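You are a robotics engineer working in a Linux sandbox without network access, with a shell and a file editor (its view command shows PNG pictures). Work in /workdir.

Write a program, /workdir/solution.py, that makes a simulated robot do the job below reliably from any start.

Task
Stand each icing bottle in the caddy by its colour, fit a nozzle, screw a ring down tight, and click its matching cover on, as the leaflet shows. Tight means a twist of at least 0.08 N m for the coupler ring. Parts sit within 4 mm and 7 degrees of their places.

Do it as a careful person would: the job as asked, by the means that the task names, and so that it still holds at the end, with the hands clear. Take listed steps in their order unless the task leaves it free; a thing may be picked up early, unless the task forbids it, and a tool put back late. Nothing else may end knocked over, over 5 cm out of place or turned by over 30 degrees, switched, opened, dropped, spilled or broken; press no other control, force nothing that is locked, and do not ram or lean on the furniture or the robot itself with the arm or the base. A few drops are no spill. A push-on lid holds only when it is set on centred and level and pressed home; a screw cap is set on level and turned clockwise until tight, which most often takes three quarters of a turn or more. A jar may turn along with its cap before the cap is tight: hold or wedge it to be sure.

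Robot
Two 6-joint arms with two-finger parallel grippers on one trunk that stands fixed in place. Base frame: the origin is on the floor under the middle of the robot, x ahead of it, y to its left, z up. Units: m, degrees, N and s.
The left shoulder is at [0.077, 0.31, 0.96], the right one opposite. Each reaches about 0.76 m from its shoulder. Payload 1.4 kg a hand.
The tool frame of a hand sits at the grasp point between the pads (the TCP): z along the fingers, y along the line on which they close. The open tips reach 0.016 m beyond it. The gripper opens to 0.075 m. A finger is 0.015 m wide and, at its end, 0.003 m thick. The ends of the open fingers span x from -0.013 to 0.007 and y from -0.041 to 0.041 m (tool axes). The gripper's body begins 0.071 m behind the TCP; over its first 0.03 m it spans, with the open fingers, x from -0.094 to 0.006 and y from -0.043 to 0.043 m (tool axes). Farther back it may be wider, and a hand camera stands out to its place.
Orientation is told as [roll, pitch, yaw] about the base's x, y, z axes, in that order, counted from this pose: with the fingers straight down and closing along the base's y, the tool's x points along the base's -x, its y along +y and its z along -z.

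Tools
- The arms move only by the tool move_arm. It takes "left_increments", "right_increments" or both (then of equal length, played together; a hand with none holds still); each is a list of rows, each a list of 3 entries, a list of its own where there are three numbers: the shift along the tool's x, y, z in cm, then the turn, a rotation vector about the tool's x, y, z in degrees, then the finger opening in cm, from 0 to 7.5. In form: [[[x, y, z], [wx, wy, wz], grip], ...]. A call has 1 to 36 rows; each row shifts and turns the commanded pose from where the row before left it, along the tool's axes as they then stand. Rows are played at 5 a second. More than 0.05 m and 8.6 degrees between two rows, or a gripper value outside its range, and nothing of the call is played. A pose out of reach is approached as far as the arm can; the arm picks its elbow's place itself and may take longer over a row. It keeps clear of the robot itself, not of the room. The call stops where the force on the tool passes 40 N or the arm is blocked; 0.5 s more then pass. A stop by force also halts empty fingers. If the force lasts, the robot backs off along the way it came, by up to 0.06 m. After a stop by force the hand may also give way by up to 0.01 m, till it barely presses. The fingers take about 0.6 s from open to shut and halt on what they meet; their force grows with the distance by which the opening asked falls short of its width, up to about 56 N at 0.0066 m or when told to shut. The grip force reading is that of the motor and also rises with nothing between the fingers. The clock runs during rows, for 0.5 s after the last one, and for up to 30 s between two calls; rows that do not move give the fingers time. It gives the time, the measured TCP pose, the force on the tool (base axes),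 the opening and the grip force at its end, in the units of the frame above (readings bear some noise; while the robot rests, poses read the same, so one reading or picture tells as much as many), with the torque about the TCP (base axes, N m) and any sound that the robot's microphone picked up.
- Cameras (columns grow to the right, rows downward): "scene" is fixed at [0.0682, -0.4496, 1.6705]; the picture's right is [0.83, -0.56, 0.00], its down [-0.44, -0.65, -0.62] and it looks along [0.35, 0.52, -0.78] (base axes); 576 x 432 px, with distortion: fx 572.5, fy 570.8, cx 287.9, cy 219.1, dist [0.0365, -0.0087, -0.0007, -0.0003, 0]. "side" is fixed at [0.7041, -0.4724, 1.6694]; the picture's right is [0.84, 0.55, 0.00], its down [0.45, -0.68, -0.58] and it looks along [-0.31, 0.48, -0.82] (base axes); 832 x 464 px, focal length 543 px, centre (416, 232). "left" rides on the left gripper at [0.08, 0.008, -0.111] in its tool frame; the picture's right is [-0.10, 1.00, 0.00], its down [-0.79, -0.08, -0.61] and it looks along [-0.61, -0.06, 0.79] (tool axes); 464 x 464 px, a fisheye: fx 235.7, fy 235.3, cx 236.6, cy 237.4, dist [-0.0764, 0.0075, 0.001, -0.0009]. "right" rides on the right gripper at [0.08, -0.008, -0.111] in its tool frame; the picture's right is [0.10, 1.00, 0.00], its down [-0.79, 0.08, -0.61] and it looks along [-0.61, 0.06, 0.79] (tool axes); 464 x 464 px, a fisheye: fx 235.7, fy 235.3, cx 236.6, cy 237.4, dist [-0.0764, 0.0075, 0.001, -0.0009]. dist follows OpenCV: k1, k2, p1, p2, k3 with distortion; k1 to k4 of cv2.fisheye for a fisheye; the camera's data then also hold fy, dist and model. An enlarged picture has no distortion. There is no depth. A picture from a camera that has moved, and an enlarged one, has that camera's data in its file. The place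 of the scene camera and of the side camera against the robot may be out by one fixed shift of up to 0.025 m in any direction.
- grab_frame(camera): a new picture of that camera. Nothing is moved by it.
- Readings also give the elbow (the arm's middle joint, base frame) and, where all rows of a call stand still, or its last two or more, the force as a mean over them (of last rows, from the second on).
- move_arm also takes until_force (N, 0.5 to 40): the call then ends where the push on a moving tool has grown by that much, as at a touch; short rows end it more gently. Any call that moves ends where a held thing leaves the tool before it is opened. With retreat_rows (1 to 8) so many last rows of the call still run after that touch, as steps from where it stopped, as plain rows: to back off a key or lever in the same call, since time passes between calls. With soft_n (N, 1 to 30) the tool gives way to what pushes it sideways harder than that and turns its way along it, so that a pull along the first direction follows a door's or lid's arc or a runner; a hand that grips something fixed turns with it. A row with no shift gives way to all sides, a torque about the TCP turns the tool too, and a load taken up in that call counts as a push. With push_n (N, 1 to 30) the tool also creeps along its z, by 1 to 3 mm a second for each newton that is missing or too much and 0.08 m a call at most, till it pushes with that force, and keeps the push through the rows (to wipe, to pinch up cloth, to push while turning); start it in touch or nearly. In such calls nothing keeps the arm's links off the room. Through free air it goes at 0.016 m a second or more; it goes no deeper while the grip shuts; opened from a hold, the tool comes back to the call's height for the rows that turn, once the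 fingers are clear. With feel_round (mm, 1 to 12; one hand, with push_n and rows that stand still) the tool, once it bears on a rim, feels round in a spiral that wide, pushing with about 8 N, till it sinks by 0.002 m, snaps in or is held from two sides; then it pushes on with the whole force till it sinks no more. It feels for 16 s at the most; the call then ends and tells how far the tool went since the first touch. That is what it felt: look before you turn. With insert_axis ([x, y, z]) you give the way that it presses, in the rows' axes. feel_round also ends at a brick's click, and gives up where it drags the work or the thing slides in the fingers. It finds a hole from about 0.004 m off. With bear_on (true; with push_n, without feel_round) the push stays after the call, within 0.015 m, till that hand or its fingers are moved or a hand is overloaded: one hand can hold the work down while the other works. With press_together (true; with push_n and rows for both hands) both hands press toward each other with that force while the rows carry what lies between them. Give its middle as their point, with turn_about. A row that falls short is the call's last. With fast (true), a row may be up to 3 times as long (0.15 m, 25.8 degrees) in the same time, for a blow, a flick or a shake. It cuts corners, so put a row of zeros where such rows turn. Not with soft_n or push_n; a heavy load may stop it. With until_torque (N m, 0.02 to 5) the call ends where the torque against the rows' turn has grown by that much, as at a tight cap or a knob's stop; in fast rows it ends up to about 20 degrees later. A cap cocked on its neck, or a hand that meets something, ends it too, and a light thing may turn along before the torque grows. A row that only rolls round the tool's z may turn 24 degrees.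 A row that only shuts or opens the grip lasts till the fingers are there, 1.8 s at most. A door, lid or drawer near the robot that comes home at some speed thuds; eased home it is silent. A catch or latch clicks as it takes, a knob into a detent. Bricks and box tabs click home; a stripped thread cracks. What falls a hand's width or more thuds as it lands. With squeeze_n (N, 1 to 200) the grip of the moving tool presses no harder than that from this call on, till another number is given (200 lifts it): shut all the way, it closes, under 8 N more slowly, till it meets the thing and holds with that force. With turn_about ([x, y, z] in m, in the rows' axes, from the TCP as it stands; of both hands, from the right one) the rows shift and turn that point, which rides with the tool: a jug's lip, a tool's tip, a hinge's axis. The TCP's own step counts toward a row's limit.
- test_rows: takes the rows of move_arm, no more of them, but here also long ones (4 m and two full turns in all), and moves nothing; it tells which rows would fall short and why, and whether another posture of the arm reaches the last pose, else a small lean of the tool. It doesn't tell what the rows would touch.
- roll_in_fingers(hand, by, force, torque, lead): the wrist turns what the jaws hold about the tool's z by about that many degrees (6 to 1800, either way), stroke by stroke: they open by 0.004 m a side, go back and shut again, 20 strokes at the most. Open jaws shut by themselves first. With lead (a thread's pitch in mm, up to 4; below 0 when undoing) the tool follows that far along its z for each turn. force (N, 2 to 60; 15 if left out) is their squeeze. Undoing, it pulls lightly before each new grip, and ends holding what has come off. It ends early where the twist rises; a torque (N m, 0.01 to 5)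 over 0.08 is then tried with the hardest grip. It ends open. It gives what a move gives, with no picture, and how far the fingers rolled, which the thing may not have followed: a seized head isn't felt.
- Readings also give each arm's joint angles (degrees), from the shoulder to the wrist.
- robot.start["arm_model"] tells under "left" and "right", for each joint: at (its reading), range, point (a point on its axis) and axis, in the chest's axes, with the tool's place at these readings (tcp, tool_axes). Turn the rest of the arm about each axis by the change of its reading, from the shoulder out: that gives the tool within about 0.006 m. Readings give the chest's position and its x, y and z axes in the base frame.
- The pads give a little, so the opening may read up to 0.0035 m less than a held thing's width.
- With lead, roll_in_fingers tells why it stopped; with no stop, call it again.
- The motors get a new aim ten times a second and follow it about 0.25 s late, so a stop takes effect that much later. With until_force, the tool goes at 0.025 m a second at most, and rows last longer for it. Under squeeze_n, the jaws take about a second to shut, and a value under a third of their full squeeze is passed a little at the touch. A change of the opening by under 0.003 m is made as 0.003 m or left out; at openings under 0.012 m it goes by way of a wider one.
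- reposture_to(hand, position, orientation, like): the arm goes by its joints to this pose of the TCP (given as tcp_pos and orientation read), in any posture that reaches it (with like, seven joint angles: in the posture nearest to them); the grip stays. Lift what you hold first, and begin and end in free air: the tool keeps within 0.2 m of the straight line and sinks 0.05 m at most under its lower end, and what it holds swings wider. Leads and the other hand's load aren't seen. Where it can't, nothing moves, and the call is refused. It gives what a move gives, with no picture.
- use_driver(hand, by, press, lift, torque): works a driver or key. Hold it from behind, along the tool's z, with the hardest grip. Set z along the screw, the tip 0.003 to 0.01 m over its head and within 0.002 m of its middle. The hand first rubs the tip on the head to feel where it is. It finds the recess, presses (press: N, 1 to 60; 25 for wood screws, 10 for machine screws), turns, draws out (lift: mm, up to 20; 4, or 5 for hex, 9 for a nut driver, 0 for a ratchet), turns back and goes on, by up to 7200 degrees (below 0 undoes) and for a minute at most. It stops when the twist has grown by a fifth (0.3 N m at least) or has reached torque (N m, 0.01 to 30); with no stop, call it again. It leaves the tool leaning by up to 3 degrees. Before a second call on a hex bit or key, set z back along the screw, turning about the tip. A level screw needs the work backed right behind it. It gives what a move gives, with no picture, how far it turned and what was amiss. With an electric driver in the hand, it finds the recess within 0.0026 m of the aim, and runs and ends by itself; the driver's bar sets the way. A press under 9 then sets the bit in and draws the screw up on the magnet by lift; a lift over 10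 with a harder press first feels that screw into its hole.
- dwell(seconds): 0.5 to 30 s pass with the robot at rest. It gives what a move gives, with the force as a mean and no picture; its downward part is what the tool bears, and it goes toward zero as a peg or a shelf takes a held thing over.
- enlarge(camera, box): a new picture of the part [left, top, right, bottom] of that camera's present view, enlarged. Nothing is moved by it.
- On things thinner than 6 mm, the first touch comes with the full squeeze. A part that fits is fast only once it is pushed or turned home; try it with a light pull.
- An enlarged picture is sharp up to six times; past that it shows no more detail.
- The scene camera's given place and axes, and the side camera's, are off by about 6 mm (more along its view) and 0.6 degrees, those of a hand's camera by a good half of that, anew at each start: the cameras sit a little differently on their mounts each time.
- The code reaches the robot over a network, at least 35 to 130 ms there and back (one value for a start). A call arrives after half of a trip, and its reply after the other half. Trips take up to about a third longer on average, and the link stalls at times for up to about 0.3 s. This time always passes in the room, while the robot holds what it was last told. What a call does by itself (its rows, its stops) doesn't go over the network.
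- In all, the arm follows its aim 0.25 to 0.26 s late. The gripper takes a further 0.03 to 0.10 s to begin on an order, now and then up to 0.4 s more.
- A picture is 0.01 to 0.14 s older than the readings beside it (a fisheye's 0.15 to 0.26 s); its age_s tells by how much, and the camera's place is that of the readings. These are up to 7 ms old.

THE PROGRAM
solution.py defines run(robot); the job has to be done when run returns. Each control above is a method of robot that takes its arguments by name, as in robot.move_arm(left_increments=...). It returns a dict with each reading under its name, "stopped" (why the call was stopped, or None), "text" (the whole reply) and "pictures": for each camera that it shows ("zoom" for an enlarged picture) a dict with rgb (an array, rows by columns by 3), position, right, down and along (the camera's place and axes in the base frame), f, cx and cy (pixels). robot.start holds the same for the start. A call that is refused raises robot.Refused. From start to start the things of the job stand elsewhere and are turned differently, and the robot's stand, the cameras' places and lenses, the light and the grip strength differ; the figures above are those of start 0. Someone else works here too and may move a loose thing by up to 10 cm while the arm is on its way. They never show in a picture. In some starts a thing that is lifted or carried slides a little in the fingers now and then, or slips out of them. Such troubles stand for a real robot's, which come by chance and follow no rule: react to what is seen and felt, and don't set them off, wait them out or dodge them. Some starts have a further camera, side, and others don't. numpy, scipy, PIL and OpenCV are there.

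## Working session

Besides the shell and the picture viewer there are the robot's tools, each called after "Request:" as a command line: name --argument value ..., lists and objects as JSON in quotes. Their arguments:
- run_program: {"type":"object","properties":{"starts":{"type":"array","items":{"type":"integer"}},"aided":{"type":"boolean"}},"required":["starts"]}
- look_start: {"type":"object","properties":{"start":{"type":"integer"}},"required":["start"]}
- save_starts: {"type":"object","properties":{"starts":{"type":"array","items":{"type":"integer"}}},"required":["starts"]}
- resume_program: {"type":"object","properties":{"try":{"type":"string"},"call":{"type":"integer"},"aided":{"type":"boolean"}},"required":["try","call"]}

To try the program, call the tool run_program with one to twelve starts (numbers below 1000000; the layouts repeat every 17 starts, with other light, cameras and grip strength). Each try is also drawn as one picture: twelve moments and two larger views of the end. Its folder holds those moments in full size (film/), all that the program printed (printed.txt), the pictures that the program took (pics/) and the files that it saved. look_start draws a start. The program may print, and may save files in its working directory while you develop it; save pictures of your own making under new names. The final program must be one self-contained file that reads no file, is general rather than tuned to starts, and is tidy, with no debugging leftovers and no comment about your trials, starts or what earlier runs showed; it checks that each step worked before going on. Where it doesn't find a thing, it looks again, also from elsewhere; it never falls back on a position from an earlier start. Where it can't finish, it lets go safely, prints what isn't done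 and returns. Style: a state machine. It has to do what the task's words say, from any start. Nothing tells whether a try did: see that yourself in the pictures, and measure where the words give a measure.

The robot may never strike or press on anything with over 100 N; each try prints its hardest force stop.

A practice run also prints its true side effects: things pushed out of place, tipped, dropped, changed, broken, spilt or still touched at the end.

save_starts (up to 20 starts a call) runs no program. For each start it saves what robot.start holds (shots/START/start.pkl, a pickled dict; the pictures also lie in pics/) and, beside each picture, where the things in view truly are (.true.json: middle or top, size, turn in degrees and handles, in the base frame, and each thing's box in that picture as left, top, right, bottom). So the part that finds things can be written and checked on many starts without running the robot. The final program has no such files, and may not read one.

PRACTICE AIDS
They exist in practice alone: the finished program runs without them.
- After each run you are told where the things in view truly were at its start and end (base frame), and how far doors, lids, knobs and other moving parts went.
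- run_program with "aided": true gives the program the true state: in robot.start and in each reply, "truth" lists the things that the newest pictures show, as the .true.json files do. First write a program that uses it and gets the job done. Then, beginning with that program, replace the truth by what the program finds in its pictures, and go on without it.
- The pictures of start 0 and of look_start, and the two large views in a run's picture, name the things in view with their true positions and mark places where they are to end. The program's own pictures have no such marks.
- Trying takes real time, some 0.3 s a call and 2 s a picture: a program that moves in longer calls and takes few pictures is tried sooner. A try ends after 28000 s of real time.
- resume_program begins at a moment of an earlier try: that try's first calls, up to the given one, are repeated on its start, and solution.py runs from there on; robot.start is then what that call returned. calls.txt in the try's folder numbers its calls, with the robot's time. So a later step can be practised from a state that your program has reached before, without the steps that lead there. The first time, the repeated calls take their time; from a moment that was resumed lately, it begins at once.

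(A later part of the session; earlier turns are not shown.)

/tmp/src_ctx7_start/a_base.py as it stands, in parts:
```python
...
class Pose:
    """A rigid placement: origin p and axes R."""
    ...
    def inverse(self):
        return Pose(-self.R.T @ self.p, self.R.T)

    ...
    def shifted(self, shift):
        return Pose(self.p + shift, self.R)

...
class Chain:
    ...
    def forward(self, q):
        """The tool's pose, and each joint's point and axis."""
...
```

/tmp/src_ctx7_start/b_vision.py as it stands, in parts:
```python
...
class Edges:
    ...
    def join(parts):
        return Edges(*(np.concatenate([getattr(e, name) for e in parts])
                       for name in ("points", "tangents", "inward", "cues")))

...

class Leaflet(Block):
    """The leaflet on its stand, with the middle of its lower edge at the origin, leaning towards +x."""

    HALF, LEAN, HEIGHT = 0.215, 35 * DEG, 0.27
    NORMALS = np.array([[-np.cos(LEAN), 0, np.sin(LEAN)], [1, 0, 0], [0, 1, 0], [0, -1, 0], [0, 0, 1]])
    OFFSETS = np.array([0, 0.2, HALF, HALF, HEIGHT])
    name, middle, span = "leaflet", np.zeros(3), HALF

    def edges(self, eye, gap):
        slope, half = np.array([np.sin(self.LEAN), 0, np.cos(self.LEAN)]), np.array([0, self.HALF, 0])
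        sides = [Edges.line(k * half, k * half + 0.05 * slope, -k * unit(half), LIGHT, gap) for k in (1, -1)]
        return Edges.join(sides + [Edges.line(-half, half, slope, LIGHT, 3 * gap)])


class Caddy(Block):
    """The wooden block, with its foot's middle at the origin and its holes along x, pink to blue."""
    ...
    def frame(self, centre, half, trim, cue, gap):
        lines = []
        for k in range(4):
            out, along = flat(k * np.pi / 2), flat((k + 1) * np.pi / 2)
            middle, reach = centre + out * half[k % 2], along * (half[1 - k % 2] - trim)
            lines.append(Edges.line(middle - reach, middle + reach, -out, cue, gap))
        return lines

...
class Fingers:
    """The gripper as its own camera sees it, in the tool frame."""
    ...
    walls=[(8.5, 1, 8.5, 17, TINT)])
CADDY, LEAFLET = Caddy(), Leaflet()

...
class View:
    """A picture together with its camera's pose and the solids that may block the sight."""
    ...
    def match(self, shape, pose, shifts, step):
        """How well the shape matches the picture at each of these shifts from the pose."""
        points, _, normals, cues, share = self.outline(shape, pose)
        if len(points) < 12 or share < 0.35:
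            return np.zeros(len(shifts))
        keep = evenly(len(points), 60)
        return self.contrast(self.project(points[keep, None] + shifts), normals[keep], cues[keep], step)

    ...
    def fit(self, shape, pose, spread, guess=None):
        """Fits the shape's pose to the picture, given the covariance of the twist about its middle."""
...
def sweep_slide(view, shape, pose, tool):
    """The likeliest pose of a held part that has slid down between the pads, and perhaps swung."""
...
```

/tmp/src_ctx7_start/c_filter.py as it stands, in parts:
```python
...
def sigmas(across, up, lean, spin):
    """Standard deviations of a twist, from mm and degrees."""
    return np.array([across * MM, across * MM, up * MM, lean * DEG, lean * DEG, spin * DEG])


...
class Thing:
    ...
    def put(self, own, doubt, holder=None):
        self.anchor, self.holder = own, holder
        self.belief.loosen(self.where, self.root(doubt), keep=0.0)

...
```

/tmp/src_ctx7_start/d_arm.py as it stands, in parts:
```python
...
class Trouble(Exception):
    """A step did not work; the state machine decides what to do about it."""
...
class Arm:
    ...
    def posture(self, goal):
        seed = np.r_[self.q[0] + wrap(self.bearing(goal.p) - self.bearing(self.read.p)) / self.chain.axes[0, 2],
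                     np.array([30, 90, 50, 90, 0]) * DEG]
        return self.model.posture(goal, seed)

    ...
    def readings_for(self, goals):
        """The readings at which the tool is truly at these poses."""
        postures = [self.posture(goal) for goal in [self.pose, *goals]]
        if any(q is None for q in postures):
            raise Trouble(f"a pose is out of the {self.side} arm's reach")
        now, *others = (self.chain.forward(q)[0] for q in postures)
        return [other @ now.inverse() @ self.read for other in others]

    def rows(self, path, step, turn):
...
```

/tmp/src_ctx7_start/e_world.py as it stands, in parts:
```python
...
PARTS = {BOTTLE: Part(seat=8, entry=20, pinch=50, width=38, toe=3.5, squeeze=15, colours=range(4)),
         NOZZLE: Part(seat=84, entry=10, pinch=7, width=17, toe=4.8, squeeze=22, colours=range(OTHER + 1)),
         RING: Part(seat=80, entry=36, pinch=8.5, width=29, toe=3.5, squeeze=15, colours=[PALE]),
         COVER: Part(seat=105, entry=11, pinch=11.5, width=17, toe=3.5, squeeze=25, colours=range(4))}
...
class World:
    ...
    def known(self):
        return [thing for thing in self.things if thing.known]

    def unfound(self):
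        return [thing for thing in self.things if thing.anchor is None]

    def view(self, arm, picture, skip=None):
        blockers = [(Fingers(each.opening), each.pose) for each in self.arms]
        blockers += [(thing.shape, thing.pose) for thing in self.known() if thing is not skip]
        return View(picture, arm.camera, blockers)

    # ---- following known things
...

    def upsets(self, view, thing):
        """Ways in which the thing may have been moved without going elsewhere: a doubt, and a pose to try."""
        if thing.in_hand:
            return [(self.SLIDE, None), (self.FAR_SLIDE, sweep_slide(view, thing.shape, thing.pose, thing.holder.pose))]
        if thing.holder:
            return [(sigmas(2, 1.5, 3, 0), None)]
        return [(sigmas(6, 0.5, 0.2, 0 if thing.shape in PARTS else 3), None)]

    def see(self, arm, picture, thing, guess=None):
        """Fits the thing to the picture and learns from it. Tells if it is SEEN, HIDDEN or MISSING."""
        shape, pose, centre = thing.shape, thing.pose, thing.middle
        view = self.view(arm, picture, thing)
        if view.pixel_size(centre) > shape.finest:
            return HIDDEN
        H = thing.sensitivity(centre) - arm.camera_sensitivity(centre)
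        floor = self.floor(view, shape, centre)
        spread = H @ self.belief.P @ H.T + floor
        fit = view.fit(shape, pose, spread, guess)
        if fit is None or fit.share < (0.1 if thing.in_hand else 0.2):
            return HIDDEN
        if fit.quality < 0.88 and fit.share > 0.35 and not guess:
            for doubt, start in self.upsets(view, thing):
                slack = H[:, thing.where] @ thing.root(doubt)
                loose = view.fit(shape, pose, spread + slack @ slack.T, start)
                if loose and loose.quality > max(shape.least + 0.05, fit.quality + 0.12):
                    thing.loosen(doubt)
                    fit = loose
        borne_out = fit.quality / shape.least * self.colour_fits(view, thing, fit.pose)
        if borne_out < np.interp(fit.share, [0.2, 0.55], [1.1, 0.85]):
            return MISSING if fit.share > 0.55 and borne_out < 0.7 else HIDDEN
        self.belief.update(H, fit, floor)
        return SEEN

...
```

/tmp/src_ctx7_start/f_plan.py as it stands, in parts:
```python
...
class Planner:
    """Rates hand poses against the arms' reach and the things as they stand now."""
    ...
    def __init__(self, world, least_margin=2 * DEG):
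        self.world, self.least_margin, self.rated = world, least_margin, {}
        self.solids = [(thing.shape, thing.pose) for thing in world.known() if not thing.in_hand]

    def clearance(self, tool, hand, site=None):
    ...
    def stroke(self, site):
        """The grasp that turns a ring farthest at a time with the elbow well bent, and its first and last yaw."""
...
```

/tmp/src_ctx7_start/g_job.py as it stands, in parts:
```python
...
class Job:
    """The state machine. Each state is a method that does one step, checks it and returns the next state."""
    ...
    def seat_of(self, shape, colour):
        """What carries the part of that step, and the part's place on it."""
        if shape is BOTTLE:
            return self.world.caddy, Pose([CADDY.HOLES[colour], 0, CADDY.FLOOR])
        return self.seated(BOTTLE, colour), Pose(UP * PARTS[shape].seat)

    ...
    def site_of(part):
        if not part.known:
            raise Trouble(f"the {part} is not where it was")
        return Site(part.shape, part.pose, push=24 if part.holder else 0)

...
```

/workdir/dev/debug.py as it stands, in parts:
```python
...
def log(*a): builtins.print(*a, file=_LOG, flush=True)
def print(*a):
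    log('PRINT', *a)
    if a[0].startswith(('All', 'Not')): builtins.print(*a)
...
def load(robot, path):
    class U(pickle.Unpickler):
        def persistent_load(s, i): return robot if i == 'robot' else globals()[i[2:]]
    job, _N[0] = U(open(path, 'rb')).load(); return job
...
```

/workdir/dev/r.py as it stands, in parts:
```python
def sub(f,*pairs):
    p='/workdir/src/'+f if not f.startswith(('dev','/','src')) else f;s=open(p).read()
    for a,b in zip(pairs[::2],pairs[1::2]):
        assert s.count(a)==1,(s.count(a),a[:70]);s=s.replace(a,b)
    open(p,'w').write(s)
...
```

View /workdir/view/m.png

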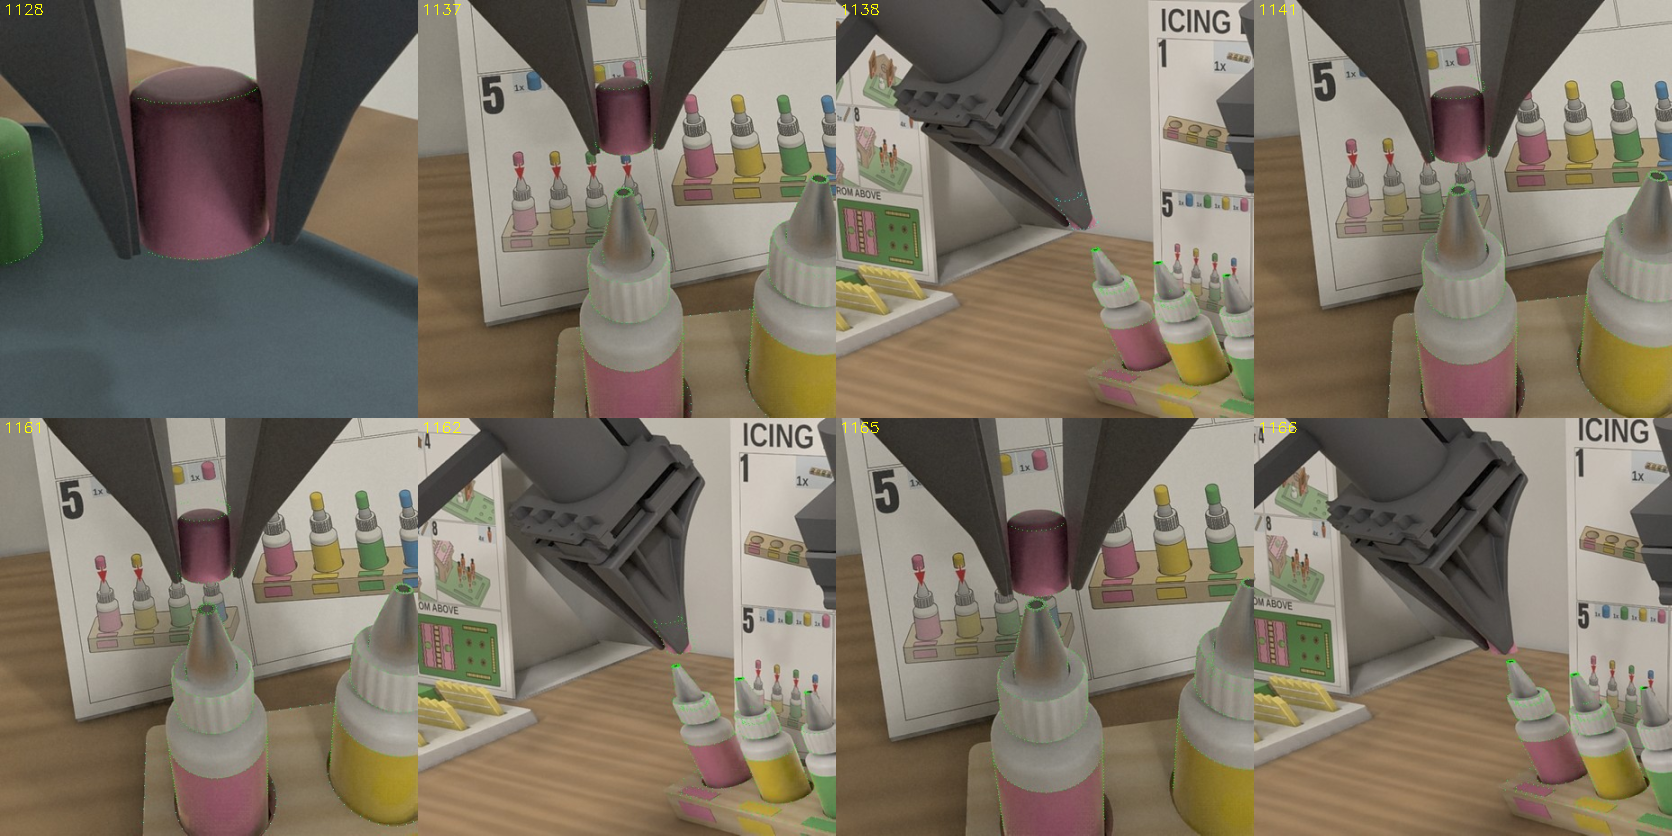

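```bash
cd /workdir && cat > dev/up.py <<'E'
import re,sys,glob,numpy as np
least={'bottle':.6,'nozzle':.42,'ring':.6,'cover':.55}
for b in sys.argv[1:]:
  for f in sorted(glob.glob(f'runs/{b}_*/log.txt')):
    arm=None;prev=None;bias=np.zeros(3)
    for l in open(f):
        m=re.match(r"== (fetch|lower).*\('(l|r)\w+', 'tilt",l)
        if m: arm=m[2]
        if l.startswith('== fetch'): prev=None
        m=re.match(r'\s+see(.)#(\d+) (?:\w+ )?(\w+)(\*?) q([\d./]+) sh([\d.]+) .* own (\[[^]]*\]) lean ([\d.]+) ?(?:ERR(\[[^]]*\]))?',l)
        if not m: continue
        err=np.array(eval(m[9])) if m[9] else None
        if not m[4]:
            if err is not None and m[3]!='caddy': bias=.7*bias+.3*err
            continue
        q=[float(x) for x in m[5].split('/')];cur=q[0];acc=0
        for i,x in enumerate(q[1:],1):
            if x>max(least[m[3]]+.05,cur+.12): cur=x;acc=i
        own=np.array(eval(m[7]))
        if acc: print(f[5:17],m[2],m[3],'own' if m[1]==arm else 'SPOT','acc',acc,m[5],'sh',m[6],'dOwn',None if prev is None else (own-prev).round(1),'lean',m[8],'err',None if err is None else (err-bias).round().astype(int))
        prev=own
E
python3 dev/up.py 024 025 026 | awk '$4=="SPOT" || $6==2' | cut -c1-130; python3 dev/up.py 024 025 026 | wc -l
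```

```text
024_start108 119 bottle SPOT acc 1 0.68/0.81/0.81 sh 0.67 dOwn [ 0.8 -1.7  1.3] lean 2.1 err [ 0 -2 -1]
024_start108 261 bottle own acc 2 0.65/0.74/0.80 sh 0.71 dOwn [-0.7  0.2  6.8] lean 5.3 err [ 6  4 -5]
024_start108 314 nozzle SPOT acc 1 0.54/0.67/0.54 sh 0.50 dOwn [1.7 0.1 2.3] lean 2.2 err [ 0  0 -3]
024_start108 320 nozzle SPOT acc 1 0.42/0.56/0.52 sh 0.48 dOwn [-1.  -0.1  1.3] lean 4.9 err [ 0  0 -2]
024_start108 473 nozzle SPOT acc 2 0.39/0.43/0.55 sh 0.50 dOwn [-2.4  0.   4. ] lean 8.6 err [ 1  1 -1]
024_start108 1567 cover SPOT acc 1 0.44/0.76/0.88 sh 0.38 dOwn [0.7 0.  1.7] lean 1.9 err [ 1  0 -1]
024_start108 1576 cover SPOT acc 1 0.77/0.95/0.95 sh 0.42 dOwn [0.1 0.  1.3] lean 1.6 err [0 0 1]
024_start108 1624 cover SPOT acc 1 0.68/0.82/0.76 sh 0.42 dOwn [ 0.8 -0.1  0.4] lean 1.0 err None
024_start108 1736 cover SPOT acc 1 0.67/0.88/0.88 sh 0.45 dOwn [0.9 0.1 1.5] lean 1.1 err [1 0 1]
024_start108 1741 cover own acc 2 0.67/0.66/0.80 sh 0.49 dOwn [ 0.  -0.1 -2.6] lean 1.3 err [-2  0  2]
024_start108 1742 cover SPOT acc 1 0.75/0.88/0.92 sh 0.43 dOwn [0.  0.1 2. ] lean 0.6 err [0 0 0]
024_start109 280 nozzle SPOT acc 1 0.30/0.55/0.55 sh 0.53 dOwn [ 0.6 -0.2  2.2] lean 2.5 err [-1  0 -1]
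024_start109 397 nozzle SPOT acc 1 0.54/0.71/0.60 sh 0.40 dOwn [-0.7 -0.2 -0.8] lean 1.8 err [1 0 2]
024_start109 446 nozzle SPOT acc 1 0.44/0.61/0.49 sh 0.39 dOwn [-1.8  0.  -1. ] lean 6.7 err [-1  1  3]
024_start109 452 nozzle SPOT acc 1 0.33/0.58/0.44 sh 0.52 dOwn [1.4 0.1 2.4] lean 5.8 err [0 1 2]
024_start109 693 ring SPOT acc 2 0.72/0.84/0.88 sh 0.41 dOwn [-0.5 -0.1  0.7] lean 2.2 err [1 0 0]
024_start109 1346 cover own acc 2 0.57/0.67/0.81 sh 0.39 dOwn [ 2.7 -0.1 -5.1] lean 1.4 err [-9  5  5]
024_start109 1357 cover SPOT acc 1 0.67/0.96/0.96 sh 0.43 dOwn [0.1 0.1 1.5] lean 0.9 err [ 0 -1  0]
024_start109 1406 cover SPOT acc 2 0.83/0.93/1.00 sh 0.45 dOwn [ 0.8  0.  -0.2] lean 6.2 err [ 1 -1  0]
024_start112 332 bottle SPOT acc 1 0.68/0.85/0.85 sh 0.72 dOwn [ 2.9 -1.9  0.7] lean 5.2 err [ 0 -1 -1]
024_start112 528 nozzle own acc 2 0.74/0.75/0.90 sh 0.61 dOwn [0.7 0.  0.1] lean 1.1 err [-2  0  1]
024_start112 588 nozzle SPOT acc 1 0.34/0.54/0.45 sh 0.51 dOwn [2.  0.1 1.7] lean 7.0 err [ 1  1 -2]
024_start116 436 nozzle SPOT acc 2 0.45/0.56/0.63 sh 0.50 dOwn [ 0.6 -0.3  0.5] lean 1.8 err [-1 -1 -1]
024_start116 485 nozzle SPOT acc 1 0.45/0.59/0.53 sh 0.41 dOwn [-0.3  0.   0.2] lean 3.4 err [-1  0  0]
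024_start116 1286 cover SPOT acc 1 0.76/0.89/0.89 sh 0.46 dOwn [0.5 0.  0.7] lean 1.2 err [ 0  0 -1]
024_start116 1424 cover SPOT acc 1 0.73/0.94/0.94 sh 0.52 dOwn [-0.5  0.   0.2] lean 4.8 err None
025_start108 64 bottle own acc 2 0.62/0.73/0.75 sh 0.72 dOwn [ 0.6 -0.2  2. ] lean 3.1 err [ 3  0 -2]
025_start108 265 bottle SPOT acc 2 0.74/0.86/0.87 sh 0.71 dOwn [0.7 1.8 0.2] lean 2.0 err [0 1 0]
025_start108 303 nozzle SPOT acc 2 0.36/0.33/0.50 sh 0.36 dOwn [ 1.3 -0.1  0.3] lean 4.6 err [-1  1 -1]
025_start108 1511 cover SPOT acc 1 0.53/0.89/0.90 sh 0.40 dOwn [0.1 0.1 1. ] lean 3.0 err [0 0 1]
025_start108 1518 cover own acc 2 0.64/0.66/0.80 sh 0.52 dOwn [ 0.6 -0.3 -2.7] lean 1.4 err [-3 -2  2]
025_start108 1567 cover SPOT acc 1 0.46/0.82/0.91 sh 0.38 dOwn [ 1.9  0.2 -0.9] lean 5.4 err [-1  0  1]
025_start108 1616 cover SPOT acc 1 0.87/1.00/1.00 sh 0.43 dOwn [-0.6  0.1  1.6] lean 1.1 err [ 0 -1  0]
025_start108 1622 cover SPOT acc 1 0.72/0.88/0.88 sh 0.45 dOwn [ 0.5 -0.1  0. ] lean 0.9 err [ 1  0 -1]
025_start112 224 bottle SPOT acc 1 0.56/0.81/0.82 sh 0.77 dOwn [ 3.6 -0.9  3.8] lean 1.8 err [ 5  6 -5]
025_start112 230 bottle SPOT acc 1 0.70/0.85/0.85 sh 0.77 dOwn [ 1.6 -1.9  1.8] lean 2.1 err [ 3  5 -1]
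025_start112 246 bottle SPOT acc 1 0.65/0.87/0.88 sh 0.74 dOwn [ 3.2 -1.5  3.1] lean 2.8 err [ 4  6 -4]
025_start112 454 nozzle SPOT acc 2 0.42/0.38/0.58 sh 0.39 dOwn [3.2 0.1 2.1] lean 15.3 err [-2  5  0]
025_start112 1368 cover own acc 2 0.65/0.62/0.78 sh 0.36 dOwn [-1.2  0.3 -0.2] lean 4.2 err [0 1 2]
025_start112 1585 cover SPOT acc 1 0.79/0.93/0.97 sh 0.50 dOwn [-1.3  0.   1.8] lean 2.9 err [0 1 1]
025_start115 203 bottle own acc 2 0.59/0.71/0.74 sh 0.68 dOwn [-0.8  0.2  1. ] lean 0.8 err [ 2 -2  1]
025_start115 402 nozzle SPOT acc 1 0.56/0.70/0.70 sh 0.40 dOwn [-0.1 -0.2  0.2] lean 0.5 err [-1 -1  2]
025_start115 469 ring SPOT acc 1 0.68/0.84/0.84 sh 0.36 dOwn [-0.4 -0.1  0.2] lean 1.5 err [2 1 0]
025_start115 613 ring SPOT acc 1 0.58/0.79/0.79 sh 0.50 dOwn [0.7 0.  1.1] lean 3.3 err [0 0 0]
025_start115 1137 cover SPOT acc 1 0.58/0.77/0.74 sh 0.43 dOwn [0.6 0.  0.9] lean 4.3 err [ 0  0 -1]
025_start115 1231 cover SPOT acc 1 0.41/0.61/0.54 sh 0.57 dOwn [-0.4  0.1  1.3] lean 3.4 err [-3 -1 -2]
026_start117 305 nozzle SPOT acc 1 0.52/0.65/0.49 sh 0.50 dOwn [0.5 0.2 1.6] lean 1.1 err [ 0 -1 -2]
026_start117 351 nozzle SPOT acc 1 0.39/0.55/0.58 sh 0.47 dOwn [0.7 0.3 0.6] lean 2.3 err [ 0 -1  0]
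026_start117 1143 cover SPOT acc 1 0.57/0.94/0.92 sh 0.52 dOwn [1.1 0.  1.6] lean 1.6 err [0 0 0]
026_start117 1198 cover SPOT acc 1 0.85/1.00/1.00 sh 0.44 dOwn [ 0.8  0.1 -0.2] lean 1.5 err [ 0 -1 -1]
026_start118 237 nozzle SPOT acc 1 0.63/0.78/0.63 sh 0.41 dOwn [ 0.2 -0.2 -0.9] lean 2.8 err [0 1 1]
026_start118 349 nozzle SPOT acc 1 0.45/0.58/0.43 sh 0.47 dOwn [1.1 0.2 1.7] lean 2.2 err [1 0 0]
026_start118 1171 cover SPOT acc 1 0.83/1.00/1.00 sh 0.38 dOwn [1.  0.1 0.5] lean 1.3 err None
026_start118 1176 cover own acc 2 0.59/0.65/0.72 sh 0.44 dOwn [ 3.5 -0.2 -5.4] lean 4.0 err None
026_start118 1228 cover SPOT acc 1 0.87/1.00/0.90 sh 0.43 dOwn [-0.8 -0.   0.8] lean 1.8 err [1 1 0]
026_start118 1289 cover SPOT acc 1 0.62/0.89/0.84 sh 0.46 dOwn [-1.3 -0.1  1.8] lean 3.9 err [0 1 1]
026_start119 362 nozzle SPOT acc 1 0.45/0.60/0.60 sh 0.51 dOwn [1.  0.3 1. ] lean 2.1 err [ 1  0 -1]
026_start119 1152 cover SPOT acc 1 0.54/0.77/0.82 sh 0.39 dOwn [1.  0.  1.5] lean 2.2 err [ 0 -1 -1]
026_start119 1205 cover SPOT acc 1 0.80/0.96/0.96 sh 0.37 dOwn [0.3 0.1 0.5] lean 1.8 err [0 1 0]
026_start119 1214 cover SPOT acc 1 0.77/1.00/0.97 sh 0.45 dOwn [0.7 0.  0.5] lean 4.4 err [1 0 1]
026_start119 1363 cover own acc 2 0.64/0.78/0.92 sh 0.44 dOwn [ 0.8 -0.3  0.1] lean 4.2 err None
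026_start119 1368 cover SPOT acc 1 0.74/0.96/0.96 sh 0.44 dOwn [ 0.   0.1 -1.3] lean 4.3 err None
026_start121 268 nozzle own acc 2 0.39/0.47/0.57 sh 0.69 dOwn [ 4.7  0.1 -3.7] lean 11.7 err [-1  1  3]
026_start121 484 ring SPOT acc 1 0.48/0.72/0.40 sh 0.36 dOwn [-0.8  0.1 -0.4] lean 1.2 err [0 1 0]
026_start121 1263 cover own acc 2 0.58/0.60/0.73 sh 0.41 dOwn [ 1.8  0.3 -4.8] lean 1.2 err [-4 -2  3]
026_start122 202 bottle own acc 2 0.49/0.58/0.71 sh 0.75 dOwn [-0.6  0.2  2.1] lean 1.1 err [ 2  0 -1]
026_start122 321 nozzle SPOT acc 1 0.40/0.54/0.51 sh 0.51 dOwn [ 1.3 -0.2  0.1] lean 3.0 err [ 0  1 -1]
026_start122 388 nozzle SPOT acc 1 0.44/0.62/0.42 sh 0.41 dOwn [-2.   0.  -2.6] lean 6.5 err [ 0 -1  4]
026_start122 1222 cover SPOT acc 2 0.58/0.67/0.76 sh 0.40 dOwn [0.2 0.1 0.5] lean 4.2 err [-1  1  2]
026_start122 1226 cover own acc 2 0.71/0.70/0.92 sh 0.53 dOwn [ 0.3  0.1 -0.4] lean 2.2 err [ 0 -1  1]
026_start122 1286 cover SPOT acc 1 0.61/0.81/0.81 sh 0.40 dOwn [0.8 0.  0.9] lean 1.3 err [1 0 0]
026_start122 1292 cover SPOT acc 1 0.47/0.63/0.63 sh 0.45 dOwn [0.8 0.  1. ] lean 0.6 err [1 0 0]
026_start122 1354 cover SPOT acc 1 0.72/0.93/0.90 sh 0.44 dOwn [ 0.3 -0.1 -0.1] lean 4.9 err [0 0 1]
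026_start122 1407 cover SPOT acc 1 0.84/1.00/1.00 sh 0.50 dOwn [ 0.3 -0.1  0.2] lean 4.2 err None
026_start123 159 bottle SPOT acc 2 0.62/0.74/0.76 sh 0.75 dOwn [0.5 1.7 0.1] lean 2.0 err [-1  0  0]
026_start123 348 nozzle SPOT acc 2 0.51/0.57/0.64 sh 0.36 dOwn [ 0.4 -0.1  0.2] lean 2.0 err [0 0 2]
026_start123 407 nozzle SPOT acc 1 0.34/0.52/0.36 sh 0.39 dOwn [-1.3  0.1  0.8] lean 3.9 err [ 1 -1  4]
026_start124 322 nozzle SPOT acc 1 0.40/0.60/0.63 sh 0.49 dOwn [0.8 0.2 1.1] lean 1.6 err [-1  0  0]
026_start124 1129 cover SPOT acc 1 0.55/0.90 sh 0.37 dOwn [-1.7 -0.1  2.9] lean 2.1 err [1 1 1]
026_start124 1137 cover own acc 2 0.70/0.79/0.85 sh 0.42 dOwn [ 1.   0.  -5.3] lean 4.2 err [-4  2  4]
026_start124 1279 cover SPOT acc 1 0.75/0.96/0.96 sh 0.42 dOwn [0.4 0.  1. ] lean 0.2 err [ 0 -1 -1]
140
```

```bash
cd /workdir && cat dev/r.py && cat > /tmp/e1.py <<'E'
import sys;sys.path.insert(0,'dev');from r import *
sub('src/b_vision.py','''class Leaflet(Block):''','''class Plate(Block):
    """The robot's cross plate, on which both arms stand, in the base frame."""

    NORMALS = np.array([[1, 0, 0], [0, 1, 0], [0, -1, 0], [0, 0, 1.0]])
    OFFSETS = np.array([0.163, 0.435, 0.435, 0.85])
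    middle, span = np.zeros(3), np.inf


class Leaflet(Block):''',
'''CADDY, LEAFLET = Caddy(), Leaflet()''','''CADDY, LEAFLET, PLATE = Caddy(), Leaflet(), Plate()''')
sub('src/e_world.py','''    def view(self, arm, picture, skip=None):
        blockers = [(Fingers(each.opening), each.pose) for each in self.arms]
        blockers += [(thing.shape, thing.pose) for thing in self.known() if thing is not skip]
        return View(picture, arm.camera, blockers)
''','''    def solids(self, *skipped):
        return [(PLATE, Pose())] + [(thing.shape, thing.pose) for thing in self.known() if thing not in skipped]

    def view(self, arm, picture, *skipped):
        fingers = [(Fingers(each.opening), each.pose) for each in self.arms]
        return View(picture, arm.camera, fingers + self.solids(*skipped))
''',
'''    def upsets(self, view, thing):
        """Ways in which the thing may have been moved without going elsewhere: a doubt, and a pose to try."""
        if thing.in_hand:
            return [(self.SLIDE, None), (self.FAR_SLIDE, sweep_slide(view, thing.shape, thing.pose, thing.holder.pose))]
        if thing.holder:
            return [(sigmas(2, 1.5, 3, 0), None)]
        return [(sigmas(6, 0.5, 0.2, 0 if thing.shape in PARTS else 3), None)]
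''','''    def upsets(self, arm, view, thing):
        """Ways in which the thing may have been moved without going elsewhere.

        Each is a doubt, a pose to try, and the quality and gain in quality that it takes to believe it.
        """
        least = thing.shape.least + 0.05
        if thing.holder is arm:
            return [(self.SLIDE, None, least, 0.12),
                    (self.FAR_SLIDE, sweep_slide(view, thing.shape, thing.pose, arm.pose), least, 0.25)]
        if thing.in_hand:
            return [(self.SLIDE, None, 0.72, 0.12)]
        if thing.holder:
            return [(sigmas(2, 1.5, 3, 0), None, least, 0.12)]
        return [(sigmas(6, 0.5, 0.2, 0 if thing.shape in PARTS else 3), None, least, 0.12)]
''',
'''            for doubt, start in self.upsets(view, thing):
''','''            for doubt, start, least, gain in self.upsets(arm, view, thing):
''',
'''max(shape.least + 0.05, fit.quality + 0.12):''','''max(least, fit.quality + gain):''')
sub('src/d_arm.py','''        postures = [self.posture(goal) for goal in [self.pose, *goals]]
        if any(q is None for q in postures):
            raise Trouble(f"a pose is out of the {self.side} arm's reach")
        now, *others = (self.chain.forward(q)[0] for q in postures)
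        return [other @ now.inverse() @ self.read for other in others]
''','''        now, *postures = (self.posture(goal) for goal in [self.pose, *goals])
        if any(q is None for q in postures):
            raise Trouble(f"a pose is out of the {self.side} arm's reach")
        misread = self.chain.forward(self.q if now is None else now)[0].inverse() @ self.read
        return [self.chain.forward(q)[0] @ misread for q in postures]
''')
sub('src/f_plan.py','''        self.solids = [(thing.shape, thing.pose) for thing in world.known() if not thing.in_hand]
''','''        self.solids = world.solids(*(part for part in world.parts if part.in_hand))
''')
E
python3 /tmp/e1.py; grep -n "LEAFLET" src/*.py
```

```text
def sub(f,*pairs):
    p='/workdir/src/'+f if not f.startswith(('dev','/','src')) else f;s=open(p).read()
    for a,b in zip(pairs[::2],pairs[1::2]):
        assert s.count(a)==1,(s.count(a),a[:70]);s=s.replace(a,b)
    open(p,'w').write(s)
def cut(f,start,end,new):
    p='/workdir/src/'+f if not f.startswith(('dev','/','src')) else f;s=open(p).read();assert s.count(start)==1,(s.count(start),start)
    a=s.index(start);b=s.index(end,a+1) if end else len(s);open(p,'w').write(s[:a]+new+s[b:])
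src/b_vision.py:298:CADDY, LEAFLET, PLATE = Caddy(), Leaflet(), Plate()
src/b_vision.py:529:        scores = view.match(LEAFLET, Pose(centre, rot(yaw * UP)), shifts, 3)
src/e_world.py:37:        self.caddy, self.leaflet = Thing(self.belief, CADDY), Thing(self.belief, LEAFLET)
src/f_plan.py:74:            near |= shape is LEAFLET
```

```bash
cd /workdir && ls dev dev/*/ 2>/dev/null | tr '\n' ' '; ls shots/1; python3 -c "
import json;d=json.load(open('shots/1/'+[f for f in __import__('os').listdir('shots/1') if 'true' in f][0]));print(json.dumps(d)[:900])" 2>&1 | head; ls shots/1/pics 2>/dev/null; head -c 1500 dev/plan*.py 2>/dev/null
```

```text
dev: build.py cam0.py chk1.py debug.py e1.py e2.py e3.py e5.py edge0.py f1.py f2.py f3.py fing1.py fing2.py fit1.py fit2.py fit3.py fit4.py fit5.py fx.py ins.py jump.py k1.py k2.py k3.py k4.py k5.py l.sh lib0.py m.py mont.py o1.py o2.py o3.py o4.py p1.py p2.py p3.py pd.py pk.py plot.py poses1.pkl pr.py r.py rect.py rp.py s.sh sc.py sl.py stop.py summ.py t1.py top.py up.py v1.py w.sh x.py x1.py x2.py x3.py zpose.pkl pics
start.pkl
Traceback (most recent call last):
  File "<string>", line 2, in <module>
    import json;d=json.load(open('shots/1/'+[f for f in __import__('os').listdir('shots/1') if 'true' in f][0]));print(json.dumps(d)[:900])
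                                            ~~~~~~~~~~~~~~~~~~~~~~~~~~~~~~~~~~~~~~~~~~~~~~~~~~~~~~~~~~~~~~~^^^
IndexError: list index out of range
000_left.json
000_left.png
000_left.true.json
000_right.json
000_right.png
000_right.true.json
000_scene.json
000_scene.png
000_scene.true.json
000_side.json
000_side.png
000_side.true.json
```

```bash
cd /workdir && for f in p1 p2 p3 pd; do echo "--- $f"; cat dev/$f.py | cut -c1-220; done
```

```text
--- p1
def run(robot):
    W=seed(robot);L,R=W.left,W.right;cad=named(W,'caddy')[0]
    L.go(hand([.30,.15,.93],-20*DEG,15*DEG),rest=1);wide(W,L)
    R.go(hand([.33,-.17,.88],10*DEG,15*DEG),rest=1);wide(W,R)
    R.go(hand([.40,-.13,.85],60*DEG,10*DEG),rest=1);wide(W,R)
    R.go(hand([.36,-.20,.85],-30*DEG,25*DEG),rest=1);wide(W,R)
    L.go(hand([.42,.10,.86],-60*DEG,10*DEG),rest=1);wide(W,L)
    L.go(hand([.43,.07,.85],10*DEG,25*DEG),rest=1);wide(W,L)
    L.go(hand([.40,.15,.90],0*DEG,15*DEG))
    b=named(W,'blue','bottle')[0]
    pick(W,L,b,.040,15*DEG,15*DEG,.06,15,.10)
    hole=lambda:cad.pose.apply([CADDY.HOLES[3],0,CADDY.FLOOR])
    y=-30*DEG
    L.go(carry(L,b,hole()+UP*.10,y));L.go(carry(L,b,hole()+UP*.05,y),rest=1);wide(W,L);close(W,L,b,radius=.06)
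    L.settle(carry(L,b,hole()+UP*.03,y));wide(W,L)
    L.go(carry(L,b,hole()+UP*.003,y),step=.006);L.go(carry(L,b,hole()-UP*.004,y),step=.002,rest=2)
    truth(W,L,'blue','caddy')
    L.set_grip(.06,rest=3);b.put(Pose(hole()),sigmas(2,2,1,.01))
    L.go(L.tool().shifted(UP*.07),step=.015,rest=1);close(W,L,b,radius=.06);truth(W,L,'blue','caddy')
    L.go(hand([.30,.25,.93],-20*DEG,15*DEG))
    save(W,'bottle')
    n=named(W,'piping')[2];y=35*DEG
    pick(W,R,n,.009,20*DEG,15*DEG,.04,8,.10)
    save(W,'nozzle_held')
    top=lambda dz:b.pose.apply(UP*(.081+dz))
    R.go(carry(R,n,top(.035),y),rest=1);wide(W,R);close(W,R,n,b,radius=.05)
    R.settle(carry(R,n,top(.02),y));close(W,R,n,b,radius=.04);R.settle(carry(R,n,top(.018),y))
    R.go(carry(R,n,top(.003),y),step=.003,rest=1);close(W,R,n,radius=.03)
    R.go(carry(R,n,top(-.003),y),step=.002,rest=2);close(W,R,n,radius=.03);truth(W,R,'blue','piping',near=top(0))
    R.set_grip(.04,rest=3);n.put(Pose(top(0)),sigmas(2,2,2,.01))
    R.go(R.tool().shifted(UP*.05),step=.015,rest=1);close(W,R,n,b,radius=.05);truth(W,R,'blue','piping',near=top(0))
    save(W,'nozzle')
    r=named(W,'ring')[2]
    R.go(hand([.36,-.15,.88],20*DEG,15*DEG))
    pick(W,R,r,.009,20*DEG,15*DEG,.045,15,.13)
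    R.go(carry(R,r,top(.04),y),rest=1);wide(W,R);close(W,R,r,n,radius=.04);R.settle(carry(R,r,top(.036),y))
    save(W,'ring_held')
--- p2
def run(robot):
    W=load(robot,'/workdir/runs/009_start1/ring_on.ck');L,R=W.left,W.right
    W.link.state=robot.start;R.refresh();R.command=R.read;R.grip=.04
    c=np.array([.4175,-.013,0])
    b=named(W,'blue','bottle')[0];n=named(W,'piping')[2];r=named(W,'ring')[2]
    for t,z in((b,.748),(n,.832),(r,.822)): t.put(Pose(c+UP*z),sigmas(.5,.2,.3,.01))
    R.go(hand(c+UP*.845,60*DEG,8*DEG),hand(c+UP*.885,50*DEG,20*DEG),step=.012)
    R.go(hand([.32,-.2,.86],20*DEG,14*DEG));R.command=R.read
    shots=[]
    def test(p):
        tw=R.command.twist_to(p);Rm=R.command.R
        return W.link.robot.test_rows(right_increments=[[(Rm.T@tw[:3]*100).tolist(),(Rm.T@tw[3:]/DEG).tolist(),4]])
    r_=test(hand([.293,-.211,.755],20*DEG,25*DEG));log('TEST',{k:v for k,v in r_.items() if k!='truth'})
    r_=test(hand([.393,-.211,.755],20*DEG,25*DEG));log('TEST',{k:v for k,v in r_.items() if k!='truth'})
    for az,z,dy in((0,.755,0),(30,.755,0),(-20,.755,0),(0,.755,50),(0,.79,0),(0,.88,0)):
        for d in (.15,.19,.23,.27,.31,.35):
            o=''
            for tl in(-20,-10,0,10,20,30,40):
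                p=hand(np.array([.06,-.3,z])+d*flat(az*DEG),(az+dy)*DEG,tl*DEG);t=test(p)['text']
                m=R.chain.margin(R.chain.solve(p,R.q))
                o+=('B' if 'body' in t else 'x' if 'short by' in t else '.')+('!' if m<0 else ' ')
            log('MAP',az,z,dy,d,o)
    def snap(a,name,p,rad):
        pic=a.photograph(np.array(p),rad);shots.append((name,pic.rgb,pic.focal,pic.centre,a.camera().p,a.camera().R))
        pickle.dump(shots,open('shots.pkl','wb'));return pic
    cv=W.add('blue cover',COVER,Pose([.299,-.210,.744]),sigmas(1,.2,.1,.01))
    pick(W,R,cv,.012,20*DEG,14*DEG,.035,25,.15)
    L.go(hand([.40,.33,.90],10*DEG,30*DEG),hand([.31,.33,.88],-85*DEG,40*DEG),hand([.31,.32,.835],-85*DEG,58*DEG),rest=1) if 0 else None
    L.go(hand([.40,.13,.90],-60*DEG,40*DEG),hand([.405,.06,.83],-75*DEG,60*DEG),rest=1);wide(W,L)
    snap(L,'stack',c+UP*.835,.04);snap(L,'body',c+UP*.80,.06)
    L.go(hand([.385,.11,.83],-75*DEG,60*DEG),rest=1)
    y=35*DEG;at=lambda z:carry(R,cv,c+UP*z,y)
    R.go(at(.885),rest=1);wide(W,R);close(W,R,cv,r,radius=.05);R.settle(at(.875));close(W,R,cv,r,radius=.04);R.settle(at(.872))
    save(W,'cover_held');snap(L,'over',c+UP*.86,.04)
    for z in (.864,.858,.854,.851,.848,.845,.842,.839,.836,.833,.83,.827,.824):
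        R.go(at(z),step=.003,rest=2);log('   foot',mm(cv.pose.p),W.link.state.get('sound'),W.link.state['text'][-150:].replace('\n','|') if 'click' in W.link.state['text'] else '')
        if z in(.851,.845,.839): snap(L,f'z{z}',c+UP*.85,.04)
        if 'click' in W.link.state['text'] or R.value('force')[2]>32: break
    snap(L,'pressed',c+UP*.85,.04);
    R.command=R.read;R.play([],rest=2);R.set_grip(.035,rest=2);R.go(R.tool().shifted(UP*.05),step=.012,rest=1);tr(W,c)
    snap(L,'done',c+UP*.845,.04);snap(R,'doneR',c+UP*.845,.04)
    save(W,'covered')
--- p3
def run(robot):
    W=World(robot);L,R=W.left,W.right;rec=[('start',None,robot.start)]
    def shot(a,*k):
        call=W.link.call
        def keep(c,**kw):
            r=call(c,**kw);rec.append((c,a.side,r));return r
        W.link.call=keep;a.photograph(*k);del W.link.call
    small=np.mean([t['centre'] for t in robot.start['truth'] if 'bottle' not in t['name']] or [[.45,-.2,.75]],0)
    for p,y,t in(([.30,.36,.96],5,22),([.29,.15,.95],-15,22),([.40,.22,.97],-5,30),([.27,.45,.96],0,5)):
        L.go(hand(p,y*DEG,t*DEG),rest=1,step=.045,turn=8*DEG)
        if t>5: shot(L)
    for p,y,t in(([.31,-.26,.95],5,22),([.28,-.11,.95],25,22),([.40,-.16,.96],10,30)):
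        R.go(hand(p,y*DEG,t*DEG),rest=1,step=.045,turn=8*DEG);shot(R)
        if y!=25:
            tt=[t['centre'] for t in rec[-1][2]['truth'] if 'ring' in t['name']]
            shot(R,np.mean(tt,0) if tt else small,.12)
    pickle.dump(rec,open('rec.pkl','wb'))
--- pd
from rp import *
np.set_printoptions(precision=1,suppress=True,linewidth=200)
st=pickle.load(open('/workdir/shots/1/start.pkl','rb'))
ch={s:S.Chain(st['arm_model'][s],np.array(st['chest position'])) for s in('left','right')}
rows=[]
for d in sorted(sum((glob.glob(f'/workdir/runs/{b}_start*') for b in sys.argv[1:]),[])):
    try: rec={r[0]:r for r in pickle.load(open(d+'/rec.pkl','rb'))}
    except Exception: continue
    L=open(d+'/log.txt').read().split('\n')
    for i,l in enumerate(L):
        if l.startswith('== press'):
            ns=[]
            for m in L[i+1:]:
                if m.startswith('=='): break
                if m.startswith('#') and 'squeeze' not in m: ns.append(int(m[1:].split()[0]))
            r0=rec[ns[0]-1];c=ch[r0[1]];out=S.unit((r0[5]-c.base)*[1,1,0]);pin=lambda r,k=5:r[k]+r[k+1]@S.PINCH
            dr=[(pin(rec[n])-pin(r0))@out*1e3 for n in ns[:-1]]; dz=[(pin(rec[n])-pin(r0))[2]*1e3 for n in ns[:-1]]
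            rows.append((np.linalg.norm((pin(r0)-c.base)[:2]),d[-3:],np.degrees(np.arccos(-r0[6][2,2])),r0[2][2]*57.3,(pin(r0)-pin(r0,3))@out*1e3,np.array(dr)[:7:2],np.array(dz)[:7:2]))
for r in sorted(rows,key=lambda r:r[0])[::2]: print('%.2f %s t%.0f q3 %.0f lag0 %.1f'%r[:5],r[5],r[6])
```

```bash
cd /workdir && cat > dev/dry.py <<'E'
# plans the whole job from a run's first full checkpoint, without moving
from rp import *
import time
DEG=S.DEG
for run in sys.argv[1:]:
    d=sorted(glob.glob(f'/workdir/runs/*_start{run}'))
    job=None
    for dd in d[::-1]:
        for f in sorted(glob.glob(dd+'/ck/*_choose.ck'))[:6]:
            try: j=S.load(object(),f)
            except Exception as e: break
            if not j.world.unfound() and not any(p.holder for p in j.world.parts): job=j;break
        if job: break
    if not job: print(run,'no ck');continue
    job.__dict__.setdefault('shunned',[]);w=job.world;out=[];t=time.time()
    while True:
        try: st=S.Job.__dict__['choose'](job).__name__
        except S.Trouble as e: out.append(f'TROUBLE {e}');break
        if st=='fetch':
            g=job.grasp;out.append(f"{job.part.shape.name[0]}{g.arm.side[0].upper()}{g.tilt/DEG:.0f}{'*' if job.spot else ''}")
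            if job.spot: job.part.put(job.spot.foot,S.sigmas(1,1,1,0))
            else:
                c,p=job.seat_of(*job.step);job.part.put(p,S.sigmas(1,1,1,0),c);job.part.fast=job.part.shape is S.COVER
        elif st=='screw':
            g,a,b=S.Planner(w,job.AMPLE_MARGIN).stroke(job.site_of(job.part));out.append(f'({(a-b)/DEG:.0f})');job.part.fast=True;job.part.anchor=job.part.anchor.shifted(-.006*S.UP)
        else: break
        if len(out)>60: break
    print(run,int(run)%17,' '.join(out),f'{time.time()-t:.0f}s',flush=True)
E
cd dev; (python3 dry.py 104 105 106 107 108 109 110 111 112 > /tmp/d1.txt 2>&1 &) ; python3 dry.py 113 114 115 116 117 118 119 120 > /tmp/d2.txt 2>&1; sleep 20; cat /tmp/d1.txt /tmp/d2.txt
```

```text
104 2 bL16 bL16 bL16 bL24 nL37 nR42 nL31 nL31 rL42 (120) rR42 (120) rR37 (120) rR31 (105) cR42 cR37 cR31 cR16* cL16 22s
105 3 bL16 bL16 bL16 bL24 nR37 nR31 nR24 nR16 rR37 (120) rR31 (120) rR24 (120) rR24 (105) cR37 cL37 cR24 cR24 16s
106 4 bL16 bL16 bR37 bL42 nR31 nR24 nR16 nR16 rR37 (120) rR31 (120) rR24 (120) rR16 (120) cR37 cL42 cR24 cR16 17s
107 5 bL16 bL16 bL16 bL42 nL31 nL24 nL16 nL16 rL37 (120) rL24 (120) rL16 (120) rL16 (120) cL31 cL16 cL42 cL24 14s
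108 6 bL37 bR42 bR31 bL31* bR31 nR42 nR42 nR37 nR31 rR42 (60) rR37 (90) rR31 (105) rR16* rL37 (90) cR42 cR37 cR31 cR16* cL37 25s
109 7 bL16 bL16 bL8 bL24 nR37 nL31 nL24 nR16 rR37 (120) rR31 (120) rR24 (120) rR16 (120) cR37 cL37 cR24 cR16 16s
110 8 bL16 bL16 bL16 bL24 nR31 nR24 nR16 nL31 rR31 (120) rR24 (120) rR16 (120) rL37 (120) cR31 cR24 cR16 cR16 16s
113 11 bL16 bL16 bL16 bL24 nL24 nL16 nL16 nL24 rL31 (120) rL24 (120) rL16 (120) rL24 (105) cL37 cL24 cR31 cR24 15s
114 12 bL16 bL16 bR16 bL16 nL31 nL24 nL16 nL16 rR31 (120) rR24 (120) rR16 (120) rL16 (120) cR31 cL31 cR16 cR16 13s
115 13 bL16 bL16 bR16 bL31 nR16 nR16 nR16 nR8 rR16 (120) rR16 (120) rR16 (120) rR-0 (120) cR16 cR8 cR16 cR16 12s
116 14 bL16 bL16 bR24 bL31 nR37 nR31 nR24 nL37 rR37 (120) rR31 (120) rR24 (120) rL37 (120) cR37 cR31 cR24 cR16 16s
117 15 bL16 bL16 bL24 bL31 nL37 nL31 nL24 nR16 rR42 (120) rR37 (120) rR24 (105) rR16 (120) cR42 cL42 cR24 cR16 17s
118 16 bL16 bL16 bL16 bL8 nR31 nR16 nL16 nL16 rR31 (120) rR16 (120) rR16 (120) rL16 (120) cL31 cR16 cL24 cR16 13s
119 0 bL16 bL16 bL16 bL16 nL37 nR42 nL31 nR16 rL42 (120) rR42 (120) rR31 (120) rR16 (120) cR42 cR31 cR16 cR16* cL16 22s
120 1 bL8 bL8 bL-0 bL16 nL24 nL16 nL16 nL16 rL31 (120) rL24 (120) rL16 (120) rL16 (120) cL31 cL16 cR16 cL24 13s
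```

```bash
cd /workdir && cat /tmp/d1.txt | tail -2; cat dev/sl.py; python3 dev/sl.py 021 022 024 025 026 | cut -c1-170 | head -90
```

```text
110 8 bL16 bL16 bL16 bL24 nR31 nR24 nR16 nL31 rR31 (120) rR24 (120) rR16 (120) rL37 (120) cR31 cR24 cR16 cR16 16s
111 9 bL16 bL16 bL16 bL31 nL37 nL31 nL24 nL24 rL42 (120) rL37 (120) rL31 (120) rL24 (120) cL42 cL31 cR31 cR24 18s
#!/usr/bin/env python3
# slides: changes of the in-hand estimate
import sys,re,glob,numpy as np
for d in sorted(sum((glob.glob(f'/workdir/runs/{b}_start*') for b in sys.argv[1:]),[])):
    out=[];own=None;state='';side=None;bad=0
    for l in open(d+'/log.txt'):
        if l.startswith('== '):
            state=l.split()[1]
            if state=='fetch':
                own=None;bad=0;m=re.search(r"\('(\w+)', 'tilt', ([-\d.]+)",l);side=m[1][0]
            if state=='recover': bad=1
        if 'is not between' in l or 'not seen' in l or 'not where' in l or 'have moved round' in l: out.append('!'+l[6:].strip()[:42])
        if '* q' in l and l[6]==side and not bad:
            o=np.array(eval(re.search(r'own (\[.*?\])',l)[1]))
            if own is not None and np.linalg.norm(o-own)>2.2: out.append(re.search(r'#\d+ [\w ]+',l)[0]+f' {state} {np.linalg.norm(o-own):.0f}')
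            own=o
    print(d[-12:],'; '.join(out[:8]))
021_start104 !inspect: the nozzle is not seen where it w
021_start105 !fetch: the nozzle is not where it was
021_start106 #209 nozzle lower 4; #394 ring lower 3
021_start107 !fetch: the nozzle is not where it was
022_start108 #201 blue bottle lower 3; !lower: the pink bottle is not seen where i; !lower: the pink bottle is not seen where i; !lower: the pink bottle is not seen where
022_start109 !lower: the yellow bottle is not seen where; !lower: the yellow bottle is not seen where; !lower: the yellow cover is not seen where ; !lower: the yellow cov
022_start110 
022_start111 !fetch: the nozzle is not where it was
022_start112 !fetch: the green bottle is not seen where ; !lower: the green bottle is not seen where ; !lower: the green bottle is not seen where ; !lower: the green bott
022_start113 #136 green bottle lower 2; #1168 green cover lower 3
022_start114 #1020 yellow cover carry 4
022_start116 
024_start108 #261 blue bottle lower 7; #267 blue bottle lower 7; #468 nozzle carry 4; #478 nozzle lower 4; !fetch: the nozzle is not between the finge; #539 nozzle carry 
024_start109 !fetch: the nozzle is not where it was; #345 nozzle lower 2; #1346 yellow cover carry 6; #1356 yellow cover lower 4
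024_start112 #337 green bottle lower 3; !screw: the ring is not between the fingers; !screw: the ring is not where it was; !screw: the ring is not seen where it shoul; !s
024_start116 !fetch: the blue cover is not where it was; #1413 blue cover carry 2
025_start108 #258 blue bottle lower 3; !fetch: the nozzle is not where it was; #1518 pink cover lower 3
025_start112 #178 green bottle lower 3; #300 nozzle lower 2; #306 nozzle lower 4
025_start115 
025_start117 !fetch: the nozzle is not where it was
026_start117 
026_start118 #1176 blue cover lower 7; #1284 yellow cover carry 2
026_start119 
026_start120 !fetch: the green bottle is not seen where ; !fetch: the green bottle is not seen where ; !fetch: the green bottle is not seen where ; !fetch: the green bott
026_start121 #268 nozzle carry 6; #276 nozzle lower 5; #1263 green cover lower 4
026_start122 #210 blue bottle lower 2; !fetch: the nozzle is not where it was; #1236 pink cover lower 3
026_start123 !fetch: the nozzle is not where it was
026_start124 #1133 pink cover carry 3; #1137 pink cover lower 5; #1141 pink cover lower 3; #1219 yellow cover carry 3
```

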